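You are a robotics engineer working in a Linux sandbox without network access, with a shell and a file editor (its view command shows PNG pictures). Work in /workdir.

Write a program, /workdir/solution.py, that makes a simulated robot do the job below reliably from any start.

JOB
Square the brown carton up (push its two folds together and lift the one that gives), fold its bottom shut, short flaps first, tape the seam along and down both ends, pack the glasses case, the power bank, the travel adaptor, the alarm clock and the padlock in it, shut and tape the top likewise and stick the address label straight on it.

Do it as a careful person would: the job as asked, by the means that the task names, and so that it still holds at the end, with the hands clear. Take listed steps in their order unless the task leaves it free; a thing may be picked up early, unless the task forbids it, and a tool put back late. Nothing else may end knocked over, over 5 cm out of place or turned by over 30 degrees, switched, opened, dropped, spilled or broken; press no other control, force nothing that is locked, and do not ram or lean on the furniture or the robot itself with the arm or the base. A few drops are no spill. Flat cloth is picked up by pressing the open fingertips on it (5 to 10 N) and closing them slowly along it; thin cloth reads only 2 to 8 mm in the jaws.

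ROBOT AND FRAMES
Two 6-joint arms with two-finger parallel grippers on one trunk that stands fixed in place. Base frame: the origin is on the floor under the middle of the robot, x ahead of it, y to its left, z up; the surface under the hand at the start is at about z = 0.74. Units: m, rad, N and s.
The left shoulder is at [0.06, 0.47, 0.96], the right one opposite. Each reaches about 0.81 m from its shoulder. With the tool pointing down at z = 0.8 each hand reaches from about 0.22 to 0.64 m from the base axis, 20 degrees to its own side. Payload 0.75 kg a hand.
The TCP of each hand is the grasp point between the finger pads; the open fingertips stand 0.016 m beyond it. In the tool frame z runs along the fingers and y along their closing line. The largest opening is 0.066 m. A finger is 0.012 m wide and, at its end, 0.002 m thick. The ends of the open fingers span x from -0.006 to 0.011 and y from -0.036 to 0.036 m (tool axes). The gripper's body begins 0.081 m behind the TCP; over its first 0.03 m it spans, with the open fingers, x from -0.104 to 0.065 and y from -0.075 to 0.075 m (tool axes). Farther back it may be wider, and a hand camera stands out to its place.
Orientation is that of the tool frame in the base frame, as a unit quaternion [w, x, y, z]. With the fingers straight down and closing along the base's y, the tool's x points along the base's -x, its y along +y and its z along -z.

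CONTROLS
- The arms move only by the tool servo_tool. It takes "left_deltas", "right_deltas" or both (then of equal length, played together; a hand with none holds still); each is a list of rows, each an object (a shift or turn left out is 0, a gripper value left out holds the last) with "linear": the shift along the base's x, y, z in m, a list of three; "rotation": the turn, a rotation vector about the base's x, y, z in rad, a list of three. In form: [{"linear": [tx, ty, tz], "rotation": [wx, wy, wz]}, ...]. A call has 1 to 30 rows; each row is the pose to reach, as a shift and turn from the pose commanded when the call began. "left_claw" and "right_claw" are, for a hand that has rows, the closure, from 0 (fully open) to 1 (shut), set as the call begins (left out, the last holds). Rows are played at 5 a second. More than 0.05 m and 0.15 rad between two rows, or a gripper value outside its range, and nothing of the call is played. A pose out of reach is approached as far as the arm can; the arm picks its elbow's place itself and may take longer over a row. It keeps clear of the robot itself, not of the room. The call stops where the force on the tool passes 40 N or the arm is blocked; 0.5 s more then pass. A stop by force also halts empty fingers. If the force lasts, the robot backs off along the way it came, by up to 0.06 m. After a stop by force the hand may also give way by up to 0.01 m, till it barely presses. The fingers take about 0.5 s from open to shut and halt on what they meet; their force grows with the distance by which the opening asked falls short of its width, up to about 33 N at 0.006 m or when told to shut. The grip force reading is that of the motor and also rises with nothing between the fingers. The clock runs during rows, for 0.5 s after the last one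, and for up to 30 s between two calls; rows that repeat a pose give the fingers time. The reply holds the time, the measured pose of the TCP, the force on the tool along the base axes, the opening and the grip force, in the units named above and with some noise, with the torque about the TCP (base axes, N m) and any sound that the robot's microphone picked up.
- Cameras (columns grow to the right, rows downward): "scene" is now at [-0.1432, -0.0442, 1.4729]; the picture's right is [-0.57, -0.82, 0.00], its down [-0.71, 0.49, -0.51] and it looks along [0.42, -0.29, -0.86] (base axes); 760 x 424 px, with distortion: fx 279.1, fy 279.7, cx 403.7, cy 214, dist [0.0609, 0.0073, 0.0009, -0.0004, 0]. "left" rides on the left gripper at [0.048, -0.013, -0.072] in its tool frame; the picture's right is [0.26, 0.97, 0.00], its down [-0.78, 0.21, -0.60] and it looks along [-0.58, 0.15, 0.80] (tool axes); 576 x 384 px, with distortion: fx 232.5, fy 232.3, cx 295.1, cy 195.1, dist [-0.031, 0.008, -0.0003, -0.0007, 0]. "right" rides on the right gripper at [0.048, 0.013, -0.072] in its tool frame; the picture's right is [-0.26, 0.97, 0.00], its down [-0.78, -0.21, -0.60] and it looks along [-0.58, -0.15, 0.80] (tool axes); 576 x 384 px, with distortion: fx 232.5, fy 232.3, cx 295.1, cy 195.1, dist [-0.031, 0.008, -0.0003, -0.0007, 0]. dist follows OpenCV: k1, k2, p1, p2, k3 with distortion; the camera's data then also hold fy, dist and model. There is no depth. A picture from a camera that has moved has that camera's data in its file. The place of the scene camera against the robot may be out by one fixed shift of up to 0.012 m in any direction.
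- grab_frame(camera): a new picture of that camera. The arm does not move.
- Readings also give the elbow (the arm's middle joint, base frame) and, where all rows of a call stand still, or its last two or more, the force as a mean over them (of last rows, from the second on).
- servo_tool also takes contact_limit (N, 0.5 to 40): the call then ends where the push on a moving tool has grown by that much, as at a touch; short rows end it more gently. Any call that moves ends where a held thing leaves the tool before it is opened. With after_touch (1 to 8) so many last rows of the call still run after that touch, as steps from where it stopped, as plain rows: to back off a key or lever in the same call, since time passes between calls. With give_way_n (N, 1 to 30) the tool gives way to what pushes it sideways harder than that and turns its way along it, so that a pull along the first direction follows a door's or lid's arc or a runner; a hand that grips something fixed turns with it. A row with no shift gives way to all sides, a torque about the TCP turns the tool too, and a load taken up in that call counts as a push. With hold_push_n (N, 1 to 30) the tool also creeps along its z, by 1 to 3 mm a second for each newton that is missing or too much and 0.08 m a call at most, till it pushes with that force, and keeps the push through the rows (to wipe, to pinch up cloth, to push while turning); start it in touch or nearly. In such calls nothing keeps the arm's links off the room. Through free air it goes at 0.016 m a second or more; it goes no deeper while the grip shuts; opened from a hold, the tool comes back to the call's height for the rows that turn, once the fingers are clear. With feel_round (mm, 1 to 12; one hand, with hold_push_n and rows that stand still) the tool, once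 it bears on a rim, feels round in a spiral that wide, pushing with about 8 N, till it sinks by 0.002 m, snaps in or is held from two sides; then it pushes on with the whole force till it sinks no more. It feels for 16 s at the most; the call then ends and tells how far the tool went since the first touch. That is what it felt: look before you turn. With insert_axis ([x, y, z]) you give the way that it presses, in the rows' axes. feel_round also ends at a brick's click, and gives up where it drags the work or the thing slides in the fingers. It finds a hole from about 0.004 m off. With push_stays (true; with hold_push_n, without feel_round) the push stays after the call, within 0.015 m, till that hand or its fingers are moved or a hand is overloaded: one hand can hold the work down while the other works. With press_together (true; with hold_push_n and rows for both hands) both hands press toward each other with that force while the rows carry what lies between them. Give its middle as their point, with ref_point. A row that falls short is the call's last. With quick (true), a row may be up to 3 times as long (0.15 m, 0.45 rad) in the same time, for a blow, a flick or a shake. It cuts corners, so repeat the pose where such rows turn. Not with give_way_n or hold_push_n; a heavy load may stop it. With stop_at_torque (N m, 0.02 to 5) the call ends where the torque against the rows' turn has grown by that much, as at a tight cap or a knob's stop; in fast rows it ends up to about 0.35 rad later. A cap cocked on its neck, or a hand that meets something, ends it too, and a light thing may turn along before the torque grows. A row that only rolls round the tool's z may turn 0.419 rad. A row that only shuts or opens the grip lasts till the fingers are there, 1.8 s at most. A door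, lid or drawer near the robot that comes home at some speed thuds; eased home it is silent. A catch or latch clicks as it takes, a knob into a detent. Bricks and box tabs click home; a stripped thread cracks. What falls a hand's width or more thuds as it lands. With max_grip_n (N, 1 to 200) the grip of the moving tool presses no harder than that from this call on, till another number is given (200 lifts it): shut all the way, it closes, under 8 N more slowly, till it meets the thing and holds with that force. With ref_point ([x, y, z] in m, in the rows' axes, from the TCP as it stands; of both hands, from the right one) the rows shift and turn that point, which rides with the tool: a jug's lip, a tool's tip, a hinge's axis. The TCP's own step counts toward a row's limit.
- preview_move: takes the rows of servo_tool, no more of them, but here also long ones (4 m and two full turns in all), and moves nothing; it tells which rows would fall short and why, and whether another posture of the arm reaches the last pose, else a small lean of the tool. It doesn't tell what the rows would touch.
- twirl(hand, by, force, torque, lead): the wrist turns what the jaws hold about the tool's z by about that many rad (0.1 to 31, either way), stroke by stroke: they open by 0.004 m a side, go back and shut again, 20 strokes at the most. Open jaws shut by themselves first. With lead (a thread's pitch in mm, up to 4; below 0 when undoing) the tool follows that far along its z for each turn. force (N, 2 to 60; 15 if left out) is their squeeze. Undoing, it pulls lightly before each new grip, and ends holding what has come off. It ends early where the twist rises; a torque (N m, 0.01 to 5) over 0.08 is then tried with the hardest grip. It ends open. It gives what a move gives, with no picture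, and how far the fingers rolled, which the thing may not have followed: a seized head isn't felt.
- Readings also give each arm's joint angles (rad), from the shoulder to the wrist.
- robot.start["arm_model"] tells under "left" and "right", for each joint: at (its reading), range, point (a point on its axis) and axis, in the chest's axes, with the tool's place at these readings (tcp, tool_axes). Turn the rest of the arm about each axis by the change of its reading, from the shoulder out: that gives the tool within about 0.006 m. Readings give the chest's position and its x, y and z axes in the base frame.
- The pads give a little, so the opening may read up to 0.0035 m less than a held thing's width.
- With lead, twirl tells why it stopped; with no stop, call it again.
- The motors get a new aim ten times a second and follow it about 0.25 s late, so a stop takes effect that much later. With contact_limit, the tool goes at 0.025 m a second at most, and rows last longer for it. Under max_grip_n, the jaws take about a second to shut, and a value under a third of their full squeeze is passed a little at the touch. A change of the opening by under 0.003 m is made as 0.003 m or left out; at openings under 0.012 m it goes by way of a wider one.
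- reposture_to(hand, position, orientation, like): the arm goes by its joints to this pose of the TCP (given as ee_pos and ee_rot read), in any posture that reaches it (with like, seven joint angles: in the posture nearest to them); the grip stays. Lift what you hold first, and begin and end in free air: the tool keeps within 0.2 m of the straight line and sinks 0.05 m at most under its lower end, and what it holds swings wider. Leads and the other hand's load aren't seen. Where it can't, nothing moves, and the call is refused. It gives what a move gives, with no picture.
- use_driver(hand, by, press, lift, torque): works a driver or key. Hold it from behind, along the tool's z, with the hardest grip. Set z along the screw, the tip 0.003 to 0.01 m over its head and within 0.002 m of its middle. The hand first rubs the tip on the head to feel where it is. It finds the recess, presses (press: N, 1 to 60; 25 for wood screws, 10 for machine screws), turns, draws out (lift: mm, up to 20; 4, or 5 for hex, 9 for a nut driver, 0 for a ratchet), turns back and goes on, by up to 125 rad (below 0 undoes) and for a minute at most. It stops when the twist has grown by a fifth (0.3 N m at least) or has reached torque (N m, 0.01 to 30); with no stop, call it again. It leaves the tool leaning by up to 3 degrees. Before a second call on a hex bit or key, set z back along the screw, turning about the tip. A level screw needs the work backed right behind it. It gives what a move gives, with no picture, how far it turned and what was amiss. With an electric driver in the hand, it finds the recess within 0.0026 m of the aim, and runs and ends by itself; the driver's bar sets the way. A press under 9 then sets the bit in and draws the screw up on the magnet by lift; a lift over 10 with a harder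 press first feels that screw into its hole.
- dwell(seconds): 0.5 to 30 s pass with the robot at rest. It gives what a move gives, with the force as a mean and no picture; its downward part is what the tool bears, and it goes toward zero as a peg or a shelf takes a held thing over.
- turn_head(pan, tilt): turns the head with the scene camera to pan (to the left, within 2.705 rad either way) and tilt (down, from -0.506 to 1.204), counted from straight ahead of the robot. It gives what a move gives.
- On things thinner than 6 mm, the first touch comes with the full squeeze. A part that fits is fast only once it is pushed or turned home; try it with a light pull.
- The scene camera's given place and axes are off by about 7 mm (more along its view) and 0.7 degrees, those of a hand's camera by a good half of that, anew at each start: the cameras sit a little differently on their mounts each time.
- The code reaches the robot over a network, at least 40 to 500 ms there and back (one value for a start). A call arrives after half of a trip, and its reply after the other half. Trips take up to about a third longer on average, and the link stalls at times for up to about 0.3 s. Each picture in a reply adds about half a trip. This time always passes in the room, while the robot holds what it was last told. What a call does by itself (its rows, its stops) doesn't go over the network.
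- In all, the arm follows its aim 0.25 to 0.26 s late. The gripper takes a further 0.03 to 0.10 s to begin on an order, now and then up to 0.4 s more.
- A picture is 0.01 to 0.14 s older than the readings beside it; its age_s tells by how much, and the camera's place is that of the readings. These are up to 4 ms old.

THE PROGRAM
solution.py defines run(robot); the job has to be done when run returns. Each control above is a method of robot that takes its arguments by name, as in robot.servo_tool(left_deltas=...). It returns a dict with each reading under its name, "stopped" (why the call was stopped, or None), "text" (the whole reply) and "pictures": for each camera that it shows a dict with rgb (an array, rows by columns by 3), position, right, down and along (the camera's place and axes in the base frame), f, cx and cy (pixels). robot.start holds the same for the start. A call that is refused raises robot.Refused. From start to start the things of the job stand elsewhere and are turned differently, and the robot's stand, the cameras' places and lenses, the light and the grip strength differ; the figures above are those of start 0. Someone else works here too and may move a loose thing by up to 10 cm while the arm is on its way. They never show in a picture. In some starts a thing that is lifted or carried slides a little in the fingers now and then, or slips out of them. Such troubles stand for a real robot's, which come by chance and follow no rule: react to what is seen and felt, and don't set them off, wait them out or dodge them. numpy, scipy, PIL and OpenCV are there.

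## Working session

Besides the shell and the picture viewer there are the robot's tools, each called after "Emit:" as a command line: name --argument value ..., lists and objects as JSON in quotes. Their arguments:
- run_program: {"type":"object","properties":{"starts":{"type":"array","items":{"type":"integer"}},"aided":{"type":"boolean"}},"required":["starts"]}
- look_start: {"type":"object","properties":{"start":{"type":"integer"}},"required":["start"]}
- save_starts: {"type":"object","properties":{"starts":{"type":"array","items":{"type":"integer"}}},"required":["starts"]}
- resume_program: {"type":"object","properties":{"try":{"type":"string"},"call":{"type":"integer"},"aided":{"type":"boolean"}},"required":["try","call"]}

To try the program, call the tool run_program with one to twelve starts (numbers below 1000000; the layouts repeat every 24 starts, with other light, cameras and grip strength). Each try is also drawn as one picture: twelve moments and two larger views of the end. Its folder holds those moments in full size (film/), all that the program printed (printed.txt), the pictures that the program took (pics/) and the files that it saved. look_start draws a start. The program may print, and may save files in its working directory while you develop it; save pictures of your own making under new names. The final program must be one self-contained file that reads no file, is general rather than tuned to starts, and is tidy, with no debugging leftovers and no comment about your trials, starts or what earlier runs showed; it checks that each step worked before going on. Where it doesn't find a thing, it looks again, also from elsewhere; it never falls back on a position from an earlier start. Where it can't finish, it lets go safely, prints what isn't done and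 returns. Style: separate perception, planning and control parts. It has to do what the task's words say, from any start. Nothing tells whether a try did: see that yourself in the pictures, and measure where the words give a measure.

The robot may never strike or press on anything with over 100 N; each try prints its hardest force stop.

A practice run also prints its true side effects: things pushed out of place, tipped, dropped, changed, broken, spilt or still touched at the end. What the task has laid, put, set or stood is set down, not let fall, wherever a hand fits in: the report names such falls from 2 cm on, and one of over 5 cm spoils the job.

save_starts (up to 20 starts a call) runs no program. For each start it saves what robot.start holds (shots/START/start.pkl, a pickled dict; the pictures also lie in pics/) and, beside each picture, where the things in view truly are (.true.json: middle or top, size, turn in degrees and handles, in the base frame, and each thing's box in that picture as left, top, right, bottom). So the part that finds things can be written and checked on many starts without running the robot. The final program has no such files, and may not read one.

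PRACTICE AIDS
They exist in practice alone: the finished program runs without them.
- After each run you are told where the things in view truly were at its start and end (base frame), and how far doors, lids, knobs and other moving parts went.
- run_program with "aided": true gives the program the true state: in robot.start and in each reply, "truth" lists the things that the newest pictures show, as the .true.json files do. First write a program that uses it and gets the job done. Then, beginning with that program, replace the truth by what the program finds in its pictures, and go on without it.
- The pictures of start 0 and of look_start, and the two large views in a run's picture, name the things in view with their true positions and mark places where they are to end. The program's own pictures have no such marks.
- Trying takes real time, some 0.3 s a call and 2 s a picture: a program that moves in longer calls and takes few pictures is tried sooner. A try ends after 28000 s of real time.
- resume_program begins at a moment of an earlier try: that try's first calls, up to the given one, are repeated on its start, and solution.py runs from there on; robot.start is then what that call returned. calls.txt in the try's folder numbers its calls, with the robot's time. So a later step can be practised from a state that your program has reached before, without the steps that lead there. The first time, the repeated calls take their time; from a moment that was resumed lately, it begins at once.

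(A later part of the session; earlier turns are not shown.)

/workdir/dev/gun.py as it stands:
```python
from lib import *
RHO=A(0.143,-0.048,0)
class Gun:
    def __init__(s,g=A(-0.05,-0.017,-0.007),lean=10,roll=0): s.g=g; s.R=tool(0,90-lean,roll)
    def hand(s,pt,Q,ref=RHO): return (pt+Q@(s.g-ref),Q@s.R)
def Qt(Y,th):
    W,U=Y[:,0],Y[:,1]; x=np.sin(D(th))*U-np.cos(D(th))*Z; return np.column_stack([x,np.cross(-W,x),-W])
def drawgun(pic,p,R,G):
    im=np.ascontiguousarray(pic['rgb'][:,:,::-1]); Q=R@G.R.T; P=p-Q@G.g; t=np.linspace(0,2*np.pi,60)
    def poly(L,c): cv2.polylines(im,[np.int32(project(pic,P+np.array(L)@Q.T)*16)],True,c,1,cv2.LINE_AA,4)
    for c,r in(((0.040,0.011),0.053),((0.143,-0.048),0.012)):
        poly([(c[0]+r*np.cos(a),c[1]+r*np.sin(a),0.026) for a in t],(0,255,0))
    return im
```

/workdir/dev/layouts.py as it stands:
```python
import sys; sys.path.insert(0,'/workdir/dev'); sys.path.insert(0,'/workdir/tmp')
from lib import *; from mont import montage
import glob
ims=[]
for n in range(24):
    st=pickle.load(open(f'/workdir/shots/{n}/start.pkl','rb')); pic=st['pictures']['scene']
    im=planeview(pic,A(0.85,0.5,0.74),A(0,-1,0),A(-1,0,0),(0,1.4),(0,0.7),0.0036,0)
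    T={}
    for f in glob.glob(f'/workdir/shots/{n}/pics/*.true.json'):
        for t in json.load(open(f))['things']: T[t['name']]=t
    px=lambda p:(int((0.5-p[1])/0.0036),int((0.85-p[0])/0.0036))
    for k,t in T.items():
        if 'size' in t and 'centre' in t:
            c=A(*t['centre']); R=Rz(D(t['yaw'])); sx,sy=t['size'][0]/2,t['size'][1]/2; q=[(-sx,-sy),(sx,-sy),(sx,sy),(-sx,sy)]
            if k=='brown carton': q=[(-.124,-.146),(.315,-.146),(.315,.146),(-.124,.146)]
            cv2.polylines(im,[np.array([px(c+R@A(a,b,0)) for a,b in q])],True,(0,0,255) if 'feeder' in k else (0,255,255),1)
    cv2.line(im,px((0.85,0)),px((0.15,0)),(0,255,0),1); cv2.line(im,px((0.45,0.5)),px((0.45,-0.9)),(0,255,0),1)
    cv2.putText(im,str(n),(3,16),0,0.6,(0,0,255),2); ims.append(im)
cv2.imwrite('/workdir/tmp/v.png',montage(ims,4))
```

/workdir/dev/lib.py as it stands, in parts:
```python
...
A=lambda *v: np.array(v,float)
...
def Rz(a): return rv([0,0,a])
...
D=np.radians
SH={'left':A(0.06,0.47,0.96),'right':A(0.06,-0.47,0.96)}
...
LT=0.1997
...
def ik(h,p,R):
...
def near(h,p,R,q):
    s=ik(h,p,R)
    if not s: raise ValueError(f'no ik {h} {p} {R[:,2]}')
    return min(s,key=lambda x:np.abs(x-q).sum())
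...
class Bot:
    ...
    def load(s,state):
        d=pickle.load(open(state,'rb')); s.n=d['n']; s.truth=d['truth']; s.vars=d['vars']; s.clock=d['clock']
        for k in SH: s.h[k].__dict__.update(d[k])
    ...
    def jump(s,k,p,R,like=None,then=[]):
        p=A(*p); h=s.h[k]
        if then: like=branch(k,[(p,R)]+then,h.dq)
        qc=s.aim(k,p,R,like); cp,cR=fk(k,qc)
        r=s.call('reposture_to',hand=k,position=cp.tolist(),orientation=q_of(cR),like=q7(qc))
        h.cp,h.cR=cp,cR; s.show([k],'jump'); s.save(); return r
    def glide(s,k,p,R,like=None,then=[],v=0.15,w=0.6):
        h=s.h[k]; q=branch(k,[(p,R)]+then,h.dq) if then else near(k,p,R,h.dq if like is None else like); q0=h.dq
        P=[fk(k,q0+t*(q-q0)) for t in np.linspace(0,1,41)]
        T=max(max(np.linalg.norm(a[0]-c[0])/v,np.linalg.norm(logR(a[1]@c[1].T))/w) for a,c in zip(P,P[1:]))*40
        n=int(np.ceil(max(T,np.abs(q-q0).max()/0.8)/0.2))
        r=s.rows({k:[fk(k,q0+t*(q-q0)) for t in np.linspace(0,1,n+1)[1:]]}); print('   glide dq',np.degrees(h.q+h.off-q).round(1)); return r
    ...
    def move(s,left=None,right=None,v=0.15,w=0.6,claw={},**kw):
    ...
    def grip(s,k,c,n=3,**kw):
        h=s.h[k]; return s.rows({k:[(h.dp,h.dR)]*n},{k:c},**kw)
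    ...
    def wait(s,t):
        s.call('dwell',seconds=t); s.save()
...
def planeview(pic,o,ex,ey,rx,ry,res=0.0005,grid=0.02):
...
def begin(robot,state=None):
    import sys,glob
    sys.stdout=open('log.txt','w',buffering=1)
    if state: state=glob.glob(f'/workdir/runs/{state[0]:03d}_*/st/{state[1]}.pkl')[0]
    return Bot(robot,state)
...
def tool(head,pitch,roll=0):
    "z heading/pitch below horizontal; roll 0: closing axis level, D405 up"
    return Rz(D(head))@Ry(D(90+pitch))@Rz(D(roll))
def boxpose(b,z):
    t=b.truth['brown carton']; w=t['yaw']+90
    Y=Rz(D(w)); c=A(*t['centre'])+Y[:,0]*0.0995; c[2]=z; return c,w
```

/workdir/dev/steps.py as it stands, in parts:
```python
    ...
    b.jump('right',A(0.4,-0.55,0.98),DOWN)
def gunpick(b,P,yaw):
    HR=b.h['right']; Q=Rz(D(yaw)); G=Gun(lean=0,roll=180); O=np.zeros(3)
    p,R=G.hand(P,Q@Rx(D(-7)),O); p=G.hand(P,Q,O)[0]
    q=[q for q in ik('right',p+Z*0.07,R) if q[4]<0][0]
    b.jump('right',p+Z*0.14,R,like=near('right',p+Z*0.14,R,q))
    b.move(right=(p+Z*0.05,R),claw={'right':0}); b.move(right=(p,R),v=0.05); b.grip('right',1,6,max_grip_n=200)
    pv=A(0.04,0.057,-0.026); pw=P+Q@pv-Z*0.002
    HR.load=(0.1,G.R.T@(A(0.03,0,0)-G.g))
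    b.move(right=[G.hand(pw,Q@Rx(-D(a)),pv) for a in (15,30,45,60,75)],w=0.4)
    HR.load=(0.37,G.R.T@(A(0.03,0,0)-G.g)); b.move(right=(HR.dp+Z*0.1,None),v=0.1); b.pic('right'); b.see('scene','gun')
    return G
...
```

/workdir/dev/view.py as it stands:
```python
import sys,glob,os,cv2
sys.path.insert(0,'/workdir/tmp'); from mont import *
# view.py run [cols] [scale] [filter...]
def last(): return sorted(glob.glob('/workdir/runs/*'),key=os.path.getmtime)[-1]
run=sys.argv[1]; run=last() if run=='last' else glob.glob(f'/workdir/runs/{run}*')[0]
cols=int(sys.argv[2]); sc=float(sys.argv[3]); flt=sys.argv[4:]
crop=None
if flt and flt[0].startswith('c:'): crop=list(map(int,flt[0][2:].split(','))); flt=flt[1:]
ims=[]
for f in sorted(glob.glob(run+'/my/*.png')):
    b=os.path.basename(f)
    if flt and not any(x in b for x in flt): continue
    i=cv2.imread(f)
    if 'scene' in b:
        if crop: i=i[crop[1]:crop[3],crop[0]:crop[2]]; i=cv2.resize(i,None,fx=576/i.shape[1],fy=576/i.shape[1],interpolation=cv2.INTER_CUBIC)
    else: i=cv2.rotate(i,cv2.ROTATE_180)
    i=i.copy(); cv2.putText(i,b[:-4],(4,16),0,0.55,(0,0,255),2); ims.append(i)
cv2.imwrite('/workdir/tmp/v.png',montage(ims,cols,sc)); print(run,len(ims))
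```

```bash
cd /workdir
cat > solution.py <<'E'
import sys; sys.path.insert(0,'/workdir/dev')
from steps import *
def run(robot):
    b=begin(robot); HR=b.h['right']; O=np.zeros(3)
    def gun():
        b.pic('right'); t=[v for k,v in b.truth.items() if 'gun' in k and v['n']==b.n]
        if not t: print('no gun',list(b.truth)); return A(0.511,-0.57,0.769),Rz(D(5))
        t=t[0]; print('   GUN',t['centre'],t['yaw'],t.get('tilt'),'op',HR.open,'g',HR.grip,'tq',HR.t); return A(*t['centre']),Rz(D(t['yaw']))
    b.jump('right',A(0.45,-0.58,0.9),DOWN)
    for x,z,lean in ((-0.035,-0.005,0),(-0.075,-0.005,40),(-0.11,-0.005,40),(-0.05,-0.005,20),(-0.08,-0.005,20),(-0.08,0.005,40),(-0.05,-0.005,-20)):
        g=A(x,-0.017,z)
        P,Q=gun(); G=Gun(g,lean,0); p,R=G.hand(P,Q,O); print('--',g,lean)
        b.move(right=(p+Z*0.06,R),claw={'right':0},quiet=True); b.move(right=(p,R),v=0.05,quiet=True); b.grip('right',1,6,max_grip_n=200)
        HR.load=(0.37,G.R.T@(A(0.03,0,0)-G.g))
        b.move(right=(p+Z*0.06,R),v=0.1,quiet=True); b.wait(1); gun()
        b.move(right=(p,R),v=0.05,quiet=True); HR.load=None; b.grip('right',0,5,quiet=True); b.move(right=(p+Z*0.06,R),quiet=True)
    P,Q=gun(); G=Gun(A(-0.045,-0.017,-0.005),35,0); p,R=G.hand(P,Q,O)
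    b.move(right=(p+Z*0.06,R),quiet=True); b.move(right=(p,R),v=0.05,quiet=True); b.grip('right',1,6,max_grip_n=200)
    HR.load=(0.37,G.R.T@(A(0.03,0,0)-G.g)); b.move(right=(p+Z*0.2,R),v=0.1); gun()
    Y=np.eye(3); U=Y[:,1]; RH=G.R.T@(RHO-G.g); HR.Fat=RH
    def T(y,z,th=-40): return G.hand(A(0.5,y,0.7535+0.012+z),Qt(Y,th))
    b.glide('right',*T(-0.44,0.08),then=[T(-0.44,0),T(-0.2,0)]); gun(); b.move(right=T(-0.44,0.01),v=0.05); b.move(right=T(-0.43,0.01),v=0.05); t0=HR.t@HR.R[:,2]; print('t0',t0)
    y=-0.43
    for F in (0,1,1,2,2,3,3,4,4,5,5):
        y+=0.02; HR.F=-Z*F; b.move(right=T(y,0),v=0.04,quiet=True); r=HR.p+HR.R@RH
        print('F',F,'roller',r.round(4),'tz',round(HR.t@HR.R[:,2]-t0,3),'dq',(1000*(HR.q+HR.off-HR.dq)).round(0),HR.f,HR.open,[l for l in b.last['text'].split('\n') if 'heard' in l])
    b.see(); HR.F=Z*0; b.move(right=T(y,0.04)); b.see(); gun()
E
dev/dry 2>&1 | tail -3
```

```text
joint jump call 32 right [-0.49  0.21  2.35  1.32  0.31 -1.8 ] [-0.39  0.25  2.2   0.62  0.35 -1.13]
dry ok
```

Emit:
run_program --starts '[14]' --aided true

```text
start 14: the program ran to its end; ended at 157 s after 97 calls; force stops 0; side effects: post gun is still touched; picture: runs/062_start14/film.png
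truly, at the start (base frame, m): brown carton middle [0.497, -0.145, 0.742], turned -90.0 degrees; glasses case middle [0.437, 0.213, 0.757], turned -2.0 degrees; brown carton inside top [0.455, -0.145, 0.841], turned -90.0 degrees; power bank middle [0.427, 0.128, 0.751], turned 3.0 degrees; travel adaptor middle [0.559, 0.03, 0.759], turned -88.0 degrees; alarm clock middle [0.487, 0.043, 0.752], turned -95.0 degrees; padlock middle [0.41, 0.307, 0.749], turned -45.0 degrees; address label middle [0.63, 0.168, 0.815], turned -90.0 degrees; brown carton left bottom flap middle [0.403, -0.117, 0.749], turned to 0.0 degrees (shut 90.0, open 0.0); brown carton front bottom flap middle [0.399, -0.145, 0.742], turned to 0.0 degrees (shut 90.0, open 0.0); label feeder middle [0.648, 0.168, 0.777], turned -90.0 degrees; brown carton left wall middle [0.497, -0.117, 0.749], turned to 2.0 degrees (shut 90.0, open 0.0); brown carton back bottom flap middle [0.399, -0.34, 0.752], turned to 0.0 degrees (shut 90.0, open 0.0); brown carton right bottom flap middle [0.403, -0.368, 0.745], turned to -0.0 degrees (shut 90.0, open 0.0)
truly, at the end (base frame, m): brown carton middle [0.497, -0.145, 0.742], turned -90.0 degrees; glasses case middle [0.437, 0.213, 0.757], turned -2.0 degrees; power bank middle [0.427, 0.128, 0.751], turned 3.0 degrees; travel adaptor middle [0.559, 0.03, 0.759], turned -88.0 degrees; alarm clock middle [0.487, 0.043, 0.752], turned -95.0 degrees; padlock middle [0.41, 0.307, 0.749], turned -45.0 degrees; address label middle [0.63, 0.168, 0.815], turned -90.0 degrees; red tape gun middle [0.502, -0.159, 0.949], turned -86.0 degrees; brown carton left wall middle [0.497, -0.117, 0.749], turned to 2.0 degrees (shut 90.0, open 0.0); brown carton left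 top flap middle [0.591, -0.117, 0.749], turned to 0.0 degrees (shut 90.0, open 0.0); brown carton left bottom flap middle [0.403, -0.117, 0.749], turned to 0.0 degrees (shut 90.0, open 0.0); brown carton front top flap middle [0.595, -0.145, 0.742], turned to -0.0 degrees (shut 90.0, open 0.0); brown carton front bottom flap middle [0.399, -0.145, 0.742], turned to 0.0 degrees (shut 90.0, open 0.0); brown carton back wall middle [0.497, -0.34, 0.752], turned to 178.0 degrees (shut 90.0, open 0.0); brown carton back top flap middle [0.595, -0.34, 0.752], turned to 0.0 degrees (shut 90.0, open 0.0); brown carton back bottom flap middle [0.399, -0.34, 0.752], turned to 0.0 degrees (shut 90.0, open 0.0)
truly, parts that move: brown carton left bottom flap turns from 90 (shut) to 0 (open) degrees: 0 at the start, 0 to 0 on the way, 0 at the end; brown carton front bottom flap turns from 90 (shut) to 0 (open) degrees: 0 at the start, 0 to 0 on the way, 0 at the end; brown carton left wall turns from 90 (shut) to 0 (open) degrees: 2 at the start, 2 to 2 on the way, 2 at the end; brown carton back bottom flap turns from 90 (shut) to 0 (open) degrees: 0 at the start, 0 to 0 on the way, 0 at the end; brown carton right bottom flap turns from 90 (shut) to 0 (open) degrees: -0 at the start, -0 to -0 on the way, -0 at the end; brown carton back wall turns from 90 (shut) to 0 (open) degrees: 178 at the start, 178 to 178 on the way, 178 at the end; brown carton back top flap turns from 90 (shut) to 0 (open) degrees: 0 at the start, 0 to 0 on the way, 0 at the end; brown carton right wall turns from 90 (shut) to 0 (open) degrees: 2 at the start, 2 to 2 on the way, 2 at the end
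```

```bash
cd /workdir; dev/log 70 "GUN|--|^F|t0|STOP|>>" | cut -c1-170; python3 dev/view.py last 2 1.0 c:370,120,660,340 scene
```

```text
/workdir/runs/062_start14/
 GUN [0.511, -0.57, 0.769] 5.0 0 op 0.066 g 0.1 tq [0.15 0.24 -0.05]
-- [-0.035 -0.017 -0.005] 0
 GUN [0.517, -0.574, 0.815] 6.0 19 op 0.022 g 21.2 tq [-0.17 -0.13 0.03]
 GUN [0.516, -0.577, 0.769] 6.0 0 op 0.066 g 0.1 tq [-0.02 -0.24 0.02]
-- [-0.075 -0.017 -0.005] 40
 GUN [0.52, -0.578, 0.809] 7.0 17 op 0.0217 g 20.7 tq [0.09 0.11 0.05]
 GUN [0.519, -0.58, 0.769] 7.0 0 op 0.066 g 0.0 tq [0.25 -0.17 0.1]
-- [-0.11 -0.017 -0.005] 40
 GUN [0.521, -0.58, 0.804] 7.0 14 op 0.0217 g 20.6 tq [0.06 0.06 -0.04]
 GUN [0.523, -0.58, 0.769] 7.0 0 op 0.066 g 0.0 tq [0.22 -0.14 0.09]
-- [-0.05 -0.017 -0.005] 20
 GUN [0.526, -0.58, 0.814] 8.0 16 op 0.0217 g 20.7 tq [-0.24 0.08 -0.09]
 GUN [0.526, -0.584, 0.769] 7.0 0 op 0.066 g 0.0 tq [0.04 0. -0.05]
-- [-0.08 -0.017 -0.005] 20
 GUN [0.53, -0.588, 0.808] 7.0 16 op 0.0217 g 21.0 tq [-0.22 -0.13 -0.09]
 GUN [0.528, -0.59, 0.769] 6.0 0 op 0.066 g 0.1 tq [-0.1 -0.2 -0.1]
-- [-0.08 -0.017 0.005] 40
 GUN [0.528, -0.593, 0.808] 7.0 16 op 0.0217 g 20.6 tq [0.06 0.14 0.09]
 GUN [0.531, -0.594, 0.769] 7.0 0 op 0.066 g 0.0 tq [0.21 -0.1 0.08]
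-- [-0.05 -0.017 -0.005] -20
 GUN [0.535, -0.596, 0.811] 7.0 17 op 0.0217 g 20.8 tq [-0.26 -0.07 0.1]
 GUN [0.535, -0.597, 0.769] 7.0 0 op 0.066 g 0.1 tq [0.04 -0.28 0.01]
 GUN [0.535, -0.602, 0.968] 7.0 2 op 0.022 g 21.5 tq [-0.19 0.03 -0.14]
 GUN [0.5, -0.39, 0.984] -86.0 92 op 0.022 g 21.0 tq [0.48 0.12 0.1]
t0 0.12409302881827979
F 0 roller [0.501 -0.4112 0.7662] tz -0.059 dq [-2. 2. -3. -1. 5. 2.] [-5.4 -7.5 -0.8] 0.022 []
F 1 roller [0.4995 -0.3905 0.7651] tz -0.003 dq [0. -1. 4. -3. 5. 13.] [-5.3 -6.5 -1.4] 0.022 []
F 1 roller [0.499 -0.3698 0.7646] tz 0.0 dq [2. -1. 3. 1. 4. 9.] [-5.2 -7.3 -1.6] 0.022 []
F 2 roller [0.4983 -0.3489 0.7634] tz -0.12 dq [1. -1. 3. 4. -3. 9.] [-5.6 -7.4 -0.7] 0.022 []
F 2 roller [0.4993 -0.3317 0.764] tz -0.072 dq [0. 1. 6. -5. 2. 13.] [-5.8 -7.4 -0.5] 0.022 []
F 3 roller [0.4995 -0.3118 0.7646] tz -0.235 dq [-3. -3. 10. -3. -6. 4.] [-6. -8. -0.1] 0.022 []
F 3 roller [0.4994 -0.2907 0.7654] tz -0.179 dq [-1. -4. 8. -3. -1. 8.] [-5.2 -8.3 -0.2] 0.022 []
F 4 roller [0.4998 -0.2711 0.7659] tz -0.273 dq [-2. -4. 5. 0. -4. -2.] [-5.5 -9.7 1.4] 0.022 []
F 4 roller [0.5 -0.2506 0.7656] tz -0.324 dq [-1. -2. -0. 1. 3. 4.] [-5.3 -9. 0.5] 0.022 []
F 5 roller [0.4994 -0.2306 0.7657] tz -0.36 dq [-1. -2. 0. 3. 1. 0.] [-5.2 -10.2 1.7] 0.022 []
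F 5 roller [0.4988 -0.2112 0.7656] tz -0.36 dq [-2. -6. 8. 5. -2. 1.] [-5.7 -11.2 1.1] 0.022 []
 GUN [0.502, -0.159, 0.949] -86.0 92 op 0.022 g 20.7 tq [0.31 -0.07 0.27]
/workdir/runs/062_start14 2
```

View /workdir/tmp/v.png

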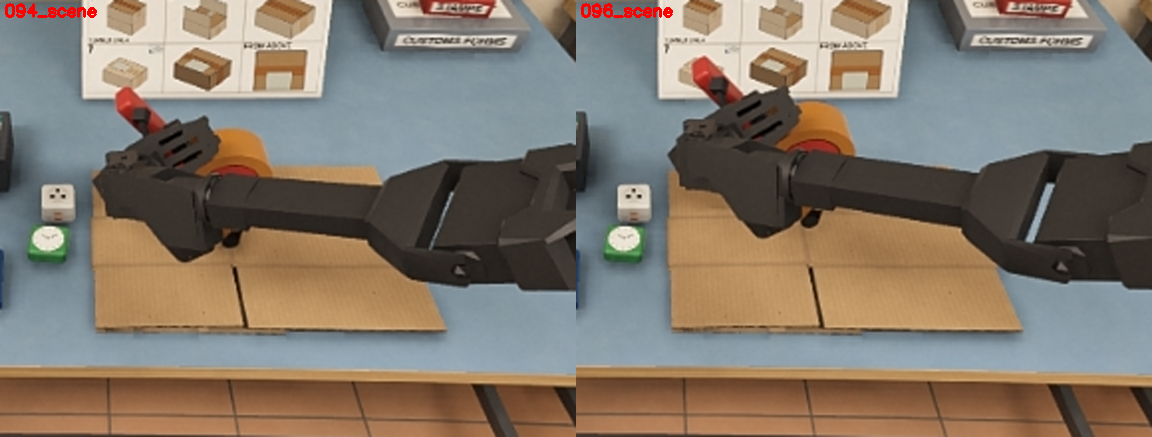

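```bash
cd /workdir; dev/log 200 | grep -B4 "^t0" | cut -c1-100; cat > solution.py <<'E'
import sys; sys.path.insert(0,'/workdir/dev')
from steps import *
def run(robot):
    b=begin(robot,(62,96)); HR=b.h['right']; O=np.zeros(3)
    G=Gun(A(-0.045,-0.017,-0.005),35,0)
    Y=np.eye(3); U=Y[:,1]; RH=G.R.T@(RHO-G.g); HR.Fat=RH
    for x,th,Fs in ((0.60,-10,(1,2,2,3,3,4,4,6,6,8,8)),(0.5,-40,(6,6,7,7,8,8,9,9)),(0.41,20,(1,2,2,3,3,4,4,6,6))):
        def T(y,z): return G.hand(A(x,y,0.7535+0.012+z),Qt(Y,th))
        y=-0.44; b.move(right=(HR.dp+Z*0.04,None),quiet=True); b.glide('right',*T(y,0.06)); b.move(right=T(y,0.01),v=0.05,quiet=True); t0=HR.t@HR.R[:,2]; print('th',th,'t0',t0)
        for F in Fs:
            y+=0.02; HR.F=-Z*F; b.move(right=T(y,0),v=0.04,quiet=True); r=HR.p+HR.R@RH
            print('F',F,'roller',r.round(4),'tz',round(HR.t@HR.R[:,2]-t0,2),HR.f,HR.open,[l for l in b.last['text'].split('\n') if 'heard' in l])
        HR.F=Z*0; b.move(right=T(y,0.04)); b.see(); b.pic('right')
E
dev/dry 2>&1 | tail -3
```

```text
 glide dq [0. 0.2 0.2 0.1 0. 0.6]
 GUN [0.5, -0.39, 0.984] -86.0 92 op 0.022 g 21.0 tq [0.48 0.12 0.1]
[81 t=137.0] r p=[0.505 -0.344 0.941] err=[-0.1 -0.7 1.1] rerr=[0.1 -0.4 -0.2] f=[0.5 0.7 -0.9] op=0
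[82 t=138.2] r p=[0.506 -0.334 0.94] err=[0.5 -0.7 0.8] rerr=[0. -0.1 -0.3] f=[-6.4 -6.6 -2.1] op=0.
t0 0.12409302881827979
limit call 138 right [ 0.41 -0.16  2.58  0.35 -0.3  -3.09]
joint jump call 139 right [ 0.38 -0.16  2.59  0.43 -0.31 -3.05] [ 0.41 -0.25  2.55  0.52 -0.22  3.03]
dry ok
```

Emit:
resume_program --try "062_start14" --call 96 --aided true

```text
start 14: the program ran to its end; ended at 223 s after 46 calls; force stops 0; side effects: post gun is still touched; picture: runs/063_start14/film.png
truly, at the start (base frame, m): brown carton middle [0.497, -0.145, 0.742], turned -90.0 degrees; glasses case middle [0.437, 0.213, 0.757], turned -2.0 degrees; brown carton inside top [0.455, -0.145, 0.841], turned -90.0 degrees; power bank middle [0.427, 0.128, 0.751], turned 3.0 degrees; travel adaptor middle [0.559, 0.03, 0.759], turned -88.0 degrees; alarm clock middle [0.487, 0.043, 0.752], turned -95.0 degrees; padlock middle [0.41, 0.307, 0.749], turned -45.0 degrees; address label middle [0.63, 0.168, 0.815], turned -90.0 degrees; brown carton left bottom flap middle [0.403, -0.117, 0.749], turned to 0.0 degrees (shut 90.0, open 0.0); brown carton front bottom flap middle [0.399, -0.145, 0.742], turned to 0.0 degrees (shut 90.0, open 0.0); label feeder middle [0.648, 0.168, 0.777], turned -90.0 degrees; brown carton left wall middle [0.497, -0.117, 0.749], turned to 2.0 degrees (shut 90.0, open 0.0); brown carton back bottom flap middle [0.399, -0.34, 0.752], turned to 0.0 degrees (shut 90.0, open 0.0); brown carton right bottom flap middle [0.403, -0.368, 0.745], turned to -0.0 degrees (shut 90.0, open 0.0)
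truly, at the end (base frame, m): brown carton middle [0.497, -0.145, 0.742], turned -90.0 degrees; glasses case middle [0.437, 0.213, 0.757], turned -2.0 degrees; brown carton inside top [0.455, -0.145, 0.841], turned -90.0 degrees; power bank middle [0.427, 0.128, 0.751], turned 3.0 degrees; travel adaptor middle [0.559, 0.03, 0.759], turned -88.0 degrees; alarm clock middle [0.487, 0.043, 0.752], turned -95.0 degrees; padlock middle [0.41, 0.307, 0.749], turned -45.0 degrees; address label middle [0.63, 0.168, 0.815], turned -90.0 degrees; red tape gun middle [0.408, -0.359, 0.882], turned 91.0 degrees; brown carton back bottom flap middle [0.399, -0.34, 0.752], turned to 0.4 degrees (shut 90.0, open 0.0); brown carton right bottom flap middle [0.403, -0.367, 0.745], turned to -0.1 degrees (shut 90.0, open 0.0); brown carton back wall middle [0.497, -0.34, 0.752], turned to 178.0 degrees (shut 90.0, open 0.0); brown carton back top flap middle [0.595, -0.34, 0.752], turned to 0.3 degrees (shut 90.0, open 0.0); brown carton front bottom flap middle [0.399, -0.145, 0.742], turned to 0.0 degrees (shut 90.0, open 0.0); brown carton left bottom flap middle [0.403, -0.117, 0.749], turned to 0.0 degrees (shut 90.0, open 0.0); brown carton left wall middle [0.497, -0.117, 0.749], turned to 2.0 degrees (shut 90.0, open 0.0)
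truly, parts that move: brown carton left bottom flap turns from 90 (shut) to 0 (open) degrees: 0 at the start, 0 to 0 on the way, 0 at the end; brown carton front bottom flap turns from 90 (shut) to 0 (open) degrees: 0 at the start, 0 to 0 on the way, 0 at the end; brown carton left wall turns from 90 (shut) to 0 (open) degrees: 2 at the start, 2 to 2 on the way, 2 at the end; brown carton back bottom flap turns from 90 (shut) to 0 (open) degrees: 0 at the start, 0 to 0.4 on the way, 0.4 at the end; brown carton right bottom flap turns from 90 (shut) to 0 (open) degrees: -0 at the start, -0.1 to -0 on the way, -0.1 at the end; brown carton back wall turns from 90 (shut) to 0 (open) degrees: 178 at the start, 178 to 178 on the way, 178 at the end; brown carton back top flap turns from 90 (shut) to 0 (open) degrees: 0 at the start, 0 to 0.4 on the way, 0.3 at the end; brown carton front top flap turns from 90 (shut) to 0 (open) degrees: 0 at the start, 0 to 0 on the way, 0 at the end
```

```bash
cd /workdir; dev/log 70 "GUN|--|^F|t0|STOP|>>" | cut -c1-170; python3 dev/view.py last 3 0.8 c:370,120,660,340
```

```text
/workdir/runs/063_start14/
th -10 t0 0.1941906215883181
F 1 roller [0.5988 -0.4208 0.7636] tz -0.0 [-4.8 -1.3 0.6] 0.022 []
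F 2 roller [0.5987 -0.3982 0.7644] tz -0.21 [-9.8 -3.6 -1.5] 0.022 []
F 2 roller [0.5989 -0.3795 0.7632] tz -0.17 [-9.3 -3.6 -2.2] 0.022 []
F 3 roller [0.5976 -0.3595 0.7627] tz -0.15 [-9.8 -5.1 -2.6] 0.022 []
F 3 roller [0.5977 -0.3422 0.7629] tz -0.15 [-9.1 -4.6 -1.4] 0.022 []
F 4 roller [0.5981 -0.3229 0.7634] tz -0.24 [-9.4 -5.3 0.] 0.022 []
F 4 roller [0.5985 -0.303 0.7641] tz -0.04 [-8.2 -5.1 0.9] 0.022 []
F 6 roller [0.6007 -0.287 0.7646] tz -0.26 [-7.7 -6. 2.4] 0.022 []
F 6 roller [0.6002 -0.2648 0.7652] tz -0.28 [-8.1 -6.7 2.2] 0.022 []
F 8 roller [0.6013 -0.2481 0.7647] tz -0.27 [-6.4 -6.1 4.] 0.022 []
F 8 roller [0.6004 -0.2267 0.7645] tz -0.31 [-7. -7.1 3.3] 0.022 []
th -40 t0 0.29270375951281613
F 6 roller [0.497 -0.4198 0.7608] tz -0.53 [-5.6 -6.7 1.5] 0.022 []
F 6 roller [0.4982 -0.4009 0.7617] tz -0.54 [-5.3 -6.7 2.5] 0.022 []
F 7 roller [0.4974 -0.3816 0.762] tz -0.63 [-5.3 -6.2 3.5] 0.022 []
F 7 roller [0.4971 -0.3628 0.7626] tz -0.66 [-5.6 -7.2 3.] 0.022 []
F 8 roller [0.4981 -0.3416 0.7611] tz -0.69 [-6.1 -7.9 2.9] 0.022 []
F 8 roller [0.4982 -0.3228 0.7618] tz -0.72 [-4.3 -7.2 2.2] 0.022 []
F 9 roller [0.499 -0.3024 0.7616] tz -0.77 [-5.1 -9.3 3.8] 0.022 []
F 9 roller [0.5 -0.2823 0.7616] tz -0.76 [-4.6 -8.9 5.4] 0.0223 []
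th 20 t0 -0.14129343275559672
F 1 roller [0.4084 -0.4194 0.7659] tz 0.07 [-0.8 -1.3 0.3] 0.022 []
F 2 roller [0.4074 -0.4007 0.764] tz 0.05 [8.8 -4.2 -7.5] 0.022 []
F 2 roller [0.4064 -0.381 0.7636] tz 0.08 [8.3 -4.4 -7.4] 0.022 []
F 3 roller [0.4063 -0.3623 0.7623] tz 0.12 [8.8 -3.9 -5.9] 0.022 []
F 3 roller [0.4069 -0.3413 0.7627] tz 0.2 [7.9 -3.2 -6.2] 0.022 []
F 4 roller [0.4062 -0.3205 0.7634] tz 0.41 [0.4 -1.7 -4.8] 0.022 []
F 4 roller [0.409 -0.3017 0.7637] tz 0.27 [-6.2 -2.4 -0.5] 0.022 []
F 6 roller [0.4086 -0.2834 0.7629] tz 0.43 [-4.1 -4.6 2.4] 0.022 []
F 6 roller [0.4091 -0.2632 0.7631] tz 0.56 [-5.1 -3.6 4.9] 0.022 []
 >> right hand out of reach, approached as far as the arm can: row 1 (row 1: joint 6 at its end (1 is at the shoulder); short by 0.02 m and 0.017 rad)
/workdir/runs/063_start14 6
```

View /workdir/tmp/v.png

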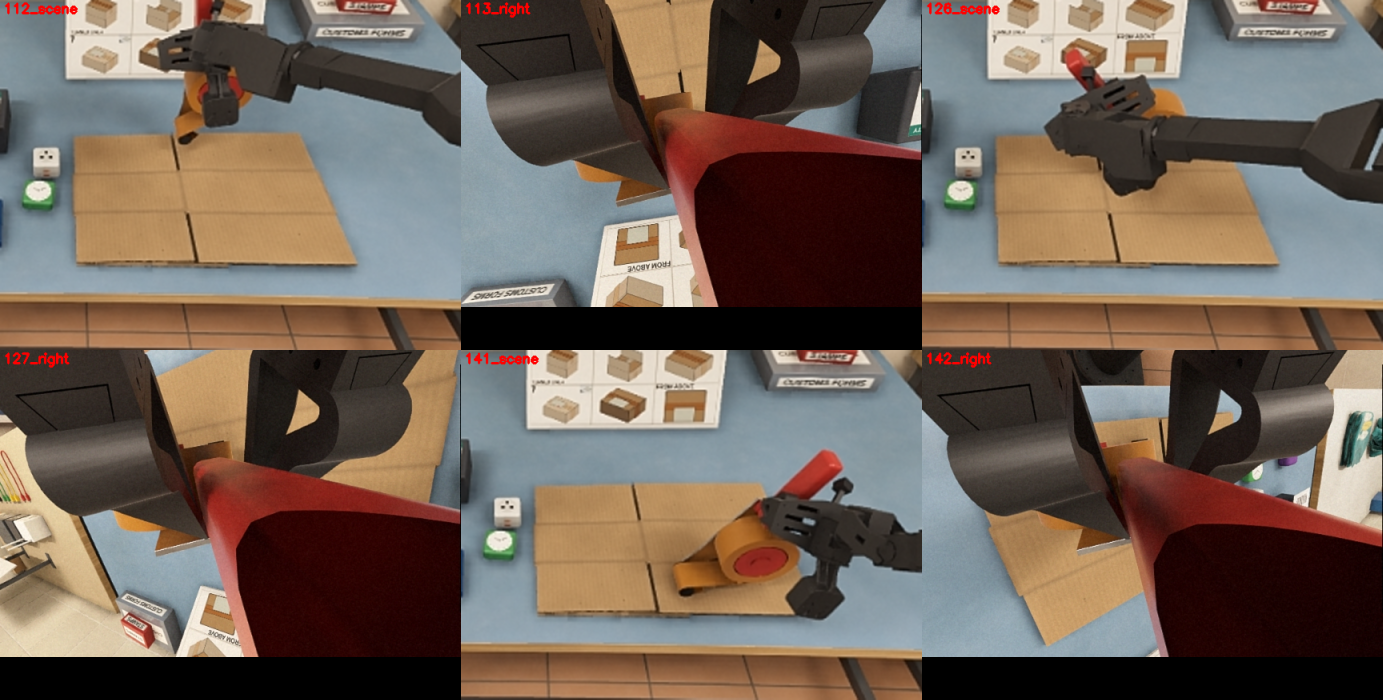

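```bash
cd /workdir
cat > tmp/an2.py <<'E'
import sys; sys.path.insert(0,'/workdir/dev')
from gun import *
path=[(-0.17,-0.05,55),(-0.1405,-0.05,55),(-0.1405,-0.005,50),(-0.137,0.008,30),(-0.125,0.012,5),(-0.08,0.012,-10),(0.02,0.012,-20),(0.125,0.012,-40),(0.137,0.008,-50),(0.1405,0,-62),(0.1405,-0.05,-65)]
for roll in (180,0):
  G=Gun(A(-0.04,-0.017,-0.008),35,roll)
  for cx,cy,w in ((0.44,-0.175,20),(0.44,-0.21,20),(0.44,-0.21,27),(0.48,-0.21,22),(0.48,-0.18,27)):
    for top in (0.9363,0.84):
        Y=Rz(D(w)); P=[G.hand(A(cx,cy,top)+Y[:,1]*u+Z*z,Qt(Y,th)) for u,z,th in path]
        d=[np.linalg.norm(p-R[:,2]*LT-SH['right']) for p,R in P]
        out=[]
        for q in ik('right',*P[0]):
            qs=[q]
            try:
                for p,R in P[1:]: qs.append(near('right',p,R,qs[-1]))
            except ValueError: pass
            qs=np.degrees(qs); out.append(f"n={len(qs)} j4 {qs[:,3].min():.0f}..{qs[:,3].max():.0f} j5 {qs[:,4].min():.0f}..{qs[:,4].max():.0f} j6 {qs[:,5].min():.0f}..{qs[:,5].max():.0f}")
        print(roll,cx,cy,w,top,'d',round(max(d),3),' | '.join(out[:1]))
E
python3 tmp/an2.py; python3 dev/layouts.py 2>/dev/null | head -30
```

```text
180 0.44 -0.175 20 0.9363 d 0.632 n=8 j4 -63..87 j5 32..84 j6 -64..46
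180 0.44 -0.175 20 0.84 d 0.623 n=9 j4 -69..94 j5 14..85 j6 -81..65
180 0.44 -0.21 20 0.9363 d 0.598 n=11 j4 -76..83 j5 34..93 j6 -63..45
180 0.44 -0.21 20 0.84 d 0.588 n=11 j4 -76..90 j5 18..89 j6 -79..65
180 0.44 -0.21 27 0.9363 d 0.558 n=11 j4 -77..79 j5 31..86 j6 -58..41
180 0.44 -0.21 27 0.84 d 0.547 n=11 j4 -78..84 j5 13..83 j6 -71..61
180 0.48 -0.21 22 0.9363 d 0.594 n=11 j4 -76..81 j5 33..88 j6 -57..38
180 0.48 -0.21 22 0.84 d 0.584 n=11 j4 -77..87 j5 16..84 j6 -71..59
180 0.48 -0.18 27 0.9363 d 0.593 n=11 j4 -77..80 j5 32..85 j6 -53..34
180 0.48 -0.18 27 0.84 d 0.582 n=11 j4 -78..85 j5 15..81 j6 -66..56
0 0.44 -0.175 20 0.9363 d 0.632 n=8 j4 16..148 j5 -84..65 j6 28..167
0 0.44 -0.175 20 0.84 d 0.623 n=9 j4 35..126 j5 -85..65 j6 37..146
0 0.44 -0.21 20 0.9363 d 0.598 n=11 j4 25..154 j5 -93..69 j6 19..155
0 0.44 -0.21 20 0.84 d 0.588 n=11 j4 48..131 j5 -89..67 j6 35..130
0 0.44 -0.21 27 0.9363 d 0.558 n=11 j4 35..169 j5 -86..73 j6 1..142
0 0.44 -0.21 27 0.84 d 0.547 n=11 j4 56..154 j5 -83..71 j6 17..118
0 0.48 -0.21 22 0.9363 d 0.594 n=11 j4 28..163 j5 -88..69 j6 9..151
0 0.48 -0.21 22 0.84 d 0.584 n=11 j4 49..145 j5 -84..67 j6 29..127
0 0.48 -0.18 27 0.9363 d 0.593 n=11 j4 30..167 j5 -85..70 j6 4..149
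0 0.48 -0.18 27 0.84 d 0.582 n=11 j4 49..153 j5 -81..68 j6 19..127
```

```bash
cd /workdir; cat > tmp/an3.py <<'E'
import sys,json,glob; sys.path.insert(0,'/workdir/dev')
from gun import *
G=Gun(A(-0.04,-0.017,-0.008),35,180)
for s in range(24):
    T={}
    for f in glob.glob(f'shots/{s}/pics/*.true.json'):
        for t in json.load(open(f))['things']: T[t['name']]=t
    g=[t for n,t in T.items() if 'gun' in n]; c=T.get('brown carton') or T.get('brown carton inside')
    o=f"{s} carton {c.get('centre',c.get('top'))[:2]} {c['yaw']} feeder {T.get('label feeder',{}).get('centre')} {T.get('label feeder',{}).get('yaw')}"
    if g:
        g=g[0]; p,R=G.hand(A(*g['centre']),Rz(D(g['yaw'])),np.zeros(3)); o+=f" gun {g['centre'][:2]} {g['yaw']} "+' '.join(str(np.degrees(q).round().astype(int)) for q in ik('right',p,R))
    print(o)
Y=Rz(D(27)); print(np.degrees(ik('right',*G.hand(A(0.44,-0.21,0.9363)-Y[:,1]*0.17-Z*0.05,Qt(Y,55)))).round())
E
python3 tmp/an3.py
```

```text
0 carton [0.463, -0.35] -74.0 feeder [0.563, 0.008, 0.777] -107.0
1 carton [0.371, -0.369] -69.0 feeder None None
2 carton [0.427, -0.347] -91.0 feeder None None
3 carton [0.403, -0.376] -90.0 feeder None None
4 carton [0.49, -0.297] -100.0 feeder [0.589, 0.018, 0.777] -87.0
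5 carton [0.357, -0.357] -85.0 feeder None None
6 carton [0.495, -0.167] -119.0 feeder None None
7 carton [0.513, -0.276] -93.0 feeder None None
8 carton [0.412, -0.213] -87.0 feeder [0.529, 0.2, 0.777] -89.0
9 carton [0.482, -0.251] -99.0 feeder [0.668, 0.103, 0.777] -121.0
10 carton [0.455, -0.245] -90.0 feeder None None
11 carton [0.465, -0.14] -94.0 feeder None None
12 carton [0.523, -0.35] -89.0 feeder [0.638, -0.066, 0.777] -81.0
13 carton [0.447, -0.287] -69.0 feeder [0.583, 0.007, 0.777] -88.0
14 carton [0.497, -0.145] -90.0 feeder [0.648, 0.168, 0.777] -90.0
15 carton [0.447, -0.295] -90.0 feeder [0.598, 0.017, 0.777] -90.0
16 carton [0.508, -0.241] -83.0 feeder None None
17 carton [0.455, -0.245] -90.0 feeder None None
18 carton [0.531, -0.27] -86.0 feeder [0.551, 0.055, 0.777] -91.0
19 carton [0.498, -0.281] -83.0 feeder [0.58, 0.032, 0.777] -77.0
20 carton [0.471, -0.239] -96.0 feeder [0.671, 0.102, 0.777] -120.0
21 carton [0.447, -0.295] -90.0 feeder [0.598, 0.018, 0.777] -90.0
22 carton [0.411, -0.283] -94.0 feeder None None
23 carton [0.495, -0.303] -91.0 feeder None None
[[ -24.   34.   85.   77.   73.  -55.]
 [ -24.   34.   85. -103.  -73.  125.]]
```

```bash
cd /workdir; cat > tmp/an3.py <<'E'
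import sys,json,glob; sys.path.insert(0,'/workdir/dev')
from gun import *
G=Gun(A(-0.04,-0.017,-0.008),35,180); ims=[]
for s in range(24):
    pic=pickle.load(open(f'shots/{s}/start.pkl','rb'))['pictures']['scene']
    im=planeview(pic,A(0,0,0.78),A(0,-1,0),A(-1,0,0),(0.4,1.1),(-0.8,-0.15),0.002,0)
    hsv=cv2.cvtColor(im,cv2.COLOR_BGR2HSV); cv2.putText(im,str(s),(4,20),0,0.7,(0,0,255),2); ims.append(im)
cv2.imwrite('tmp/v.png',cv2.resize(np.vstack([np.hstack(ims[i:i+6]) for i in range(0,24,6)]),None,fx=0.7,fy=0.7,interpolation=cv2.INTER_AREA))
for P,y in (((0.511,-0.57),5),((0.45,-0.8),5),((0.45,-0.8),-20),((0.45,-0.8),-45),((0.5,-0.6),-25)):
    print(P,y,np.degrees(ik('right',*G.hand(A(*P,0.769),Rz(D(y)),np.zeros(3)))).round().tolist())
E
python3 tmp/an3.py
```

```text
(0.511, -0.57) 5 [[-24.0, 29.0, 126.0, 110.0, 17.0, 45.0], [-24.0, 29.0, 126.0, -70.0, -17.0, -135.0]]
(0.45, -0.8) 5 [[-57.0, 40.0, 100.0, 57.0, 37.0, 72.0], [-57.0, 40.0, 100.0, -123.0, -37.0, -108.0]]
(0.45, -0.8) -20 [[-51.0, 34.0, 114.0, 84.0, 17.0, 70.0], [-51.0, 34.0, 114.0, -96.0, -17.0, -110.0]]
(0.45, -0.8) -45 [[-41.0, 31.0, 119.0, -156.0, 6.0, -21.0], [-41.0, 31.0, 119.0, 24.0, -6.0, 159.0]]
(0.5, -0.6) -25 [[-15.0, 27.0, 131.0, -155.0, 13.0, -17.0], [-15.0, 27.0, 131.0, 25.0, -13.0, 163.0]]
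```

View /workdir/tmp/v.png

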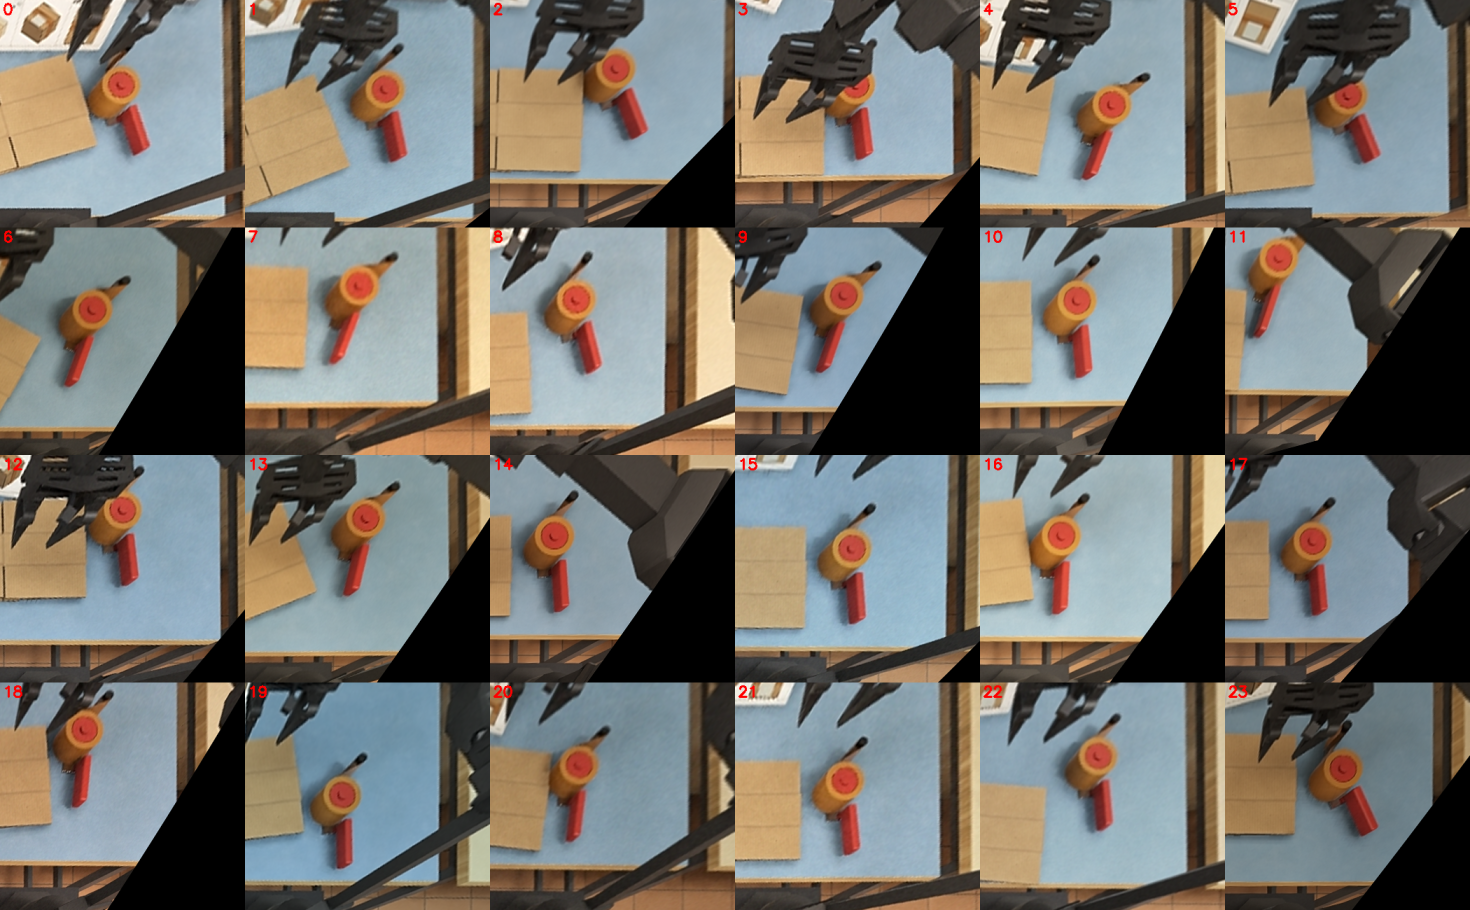

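```bash
cd /workdir; python3 - <<'E'
s=open('dev/steps.py').read(); s=s[:s.index('def gunpick')]
s+='''def gunpick(b,P,yaw,lean=33):
    HR=b.h['right']; Q=Rz(D(yaw)); G=Gun(A(-0.04,-0.017,-0.007),lean,180); O=np.zeros(3)
    p,R=G.hand(P,Q,O)
    q=min(ik('right',p,R),key=lambda q:abs(q[3]-1.5)+abs(q[5]-1.2)); up=p-R[:,2]*0.03+Z*0.06
    b.jump('right',up+Z*0.05,R,like=near('right',up+Z*0.05,R,q)); b.move(right=(up,R),claw={'right':0}); b.pic('right')
    b.move(right=[(p-R[:,2]*0.03,R),(p,R)],v=0.05); b.grip('right',1,6,max_grip_n=200); b.pic('right')
    HR.load=(0.37,G.R.T@(A(0.03,0,0)-G.g)); b.move(right=(p+Z*0.12,R),v=0.1); b.pic('right'); b.see('scene','gun')
    return G
def tape(b,G,c,w,N=4.5):
    HL,HR=b.h['left'],b.h['right']; Y=Rz(D(w)); W,U=Y[:,0],Y[:,1]; RH=G.R.T@(RHO-G.g); HR.Fat=RH; off=np.zeros(3)
    def T(u,z,th): return G.hand(c+off+U*u+Z*z,Qt(Y,th))
    def where(): r=HR.p+HR.R@RH-c; print('      roller u,w,z',(A(r@U,r@W,r[2])*1000).round(0),'tq',round(-HR.t@W,2),HR.open); return r
    def go(u,z,th,F,v=0.04,L=None):
        HR.F=F
        if L is None: b.move(right=T(u,z,th),v=v,w=0.35,quiet=True)
        else: HL.F=L; b.move(right=T(u,z,th),left=(None,None),v=v,w=0.35,quiet=True)
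        for l in b.last['text'].split('\\n'):
            if 'heard' in l or 'leant' in l: print('   >>',l)
        print(b.n,end=''); return where()
    b.glide('right',*T(-0.2,-0.03,55),like=D([-24,34,85,77,73,-55])); where(); b.see('scene','gun'); b.pic('right')
    go(-0.152,-0.05,55,Z*0); go(-0.1405,-0.05,55,U*N,0.01); r=go(-0.1405,-0.049,55,U*N,0.002); off+=U*np.clip(r@U+0.1405,-0.008,0.008)
    go(-0.1405,-0.028,53,U*N+Z); go(-0.1405,-0.008,45,U*N+Z); b.see('scene','gun')
    go(-0.140,0.006,32,U*3+Z); go(-0.132,0.013,20,U*2.5); go(-0.12,0.012,8,U*1.5-Z*2.5); go(-0.11,0.012,0,U*1.5-Z*N); r=go(-0.09,0.012,-6,U*1.5-Z*N); off+=Z*np.clip(r[2]-0.012,-0.006,0.006); b.see('scene','gun'); b.pic('left')
    go(-0.04,0.012,-9,U*1.5-Z*N); go(0.02,0.012,-12,U*1.5-Z*N); b.see('scene','gun'); b.pic('left')
    HL.F=Z*0; b.grip('left',0,8)
    p,R=at(c+U*0.10+W*0.078+Z*0.002,Y@tool(-112,32,0))
    b.move(left=[(HL.dp+Z*0.025+U*0.01,None),(p+Z*0.02,R),(p,R)],claw={'left':0.65},v=0.06); HL.F=-Z*24; b.grip('left',0.65,10); b.see('scene','gun'); b.pic('left')
    go(0.07,0.012,-25,U*1.5-Z*N); go(0.115,0.012,-45,U*1.5-Z*N); go(0.128,0.012,-57,U*1.5-Z*3.5); go(0.138,0.007,-63,U-Z*2); go(0.1405,-0.006,-65,-U-Z*1.5,0.02); go(0.1405,-0.012,-65,-U*N-Z*1.5,0.01,-Z*24+U*3); b.see('scene','gun')
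    go(0.1405,-0.03,-65,-U*N-Z*1.5); go(0.1405,-0.05,-65,-U*N-Z*1.5); b.see('scene','gun')
    for th in range(-55,-15,8):
        go(0.1405,-0.052,th,-U*2.5,0.06,-Z*24+U*2)
        if 'snap' in b.last['text']: break
    go(0.175,-0.045,th,Z*0,L=-Z*20); b.move(right=[T(0.175,0.06,-35),T(-0.1,0.08,0),T(-0.25,0.08,30)],v=0.12); HL.F=Z*0; b.grip('left',0.65,8)
    b.move(left=[(HL.dp+Z*0.04+U*0.03,None),(c+U*0.23+Z*0.06,Y@tool(-90,25,0))]); b.pic('left'); b.see('scene','gun')
'''
open('dev/steps.py','w').write(s)
E
cat > solution.py <<'E'
import sys; sys.path.insert(0,'/workdir/dev')
from steps import *
def run(robot):
    b=begin(robot,(44,197)); HL,HR=b.h['left'],b.h['right']
    HL.F=-Z*16-A(0,6,0); b.move(left=(HL.dp-A(0,0.05,0),None),v=0.03); HL.F=-Z*20; b.grip('left',0,5); b.see()
    c,w=boxpose(b,0.9363); print(c,w)
    G=gunpick(b,A(0.511,-0.57,0.769),5)
    t=b.truth.get('red tape gun',{'tilt':0}); print('tilt',t)
    G=Gun(G.g,33+t['tilt'],180)
    tape(b,G,c,w)
E
BOX="dict(centre=[0.347,-0.262,0.886],yaw=-67)" dev/dry
```

```text
dry ok
```

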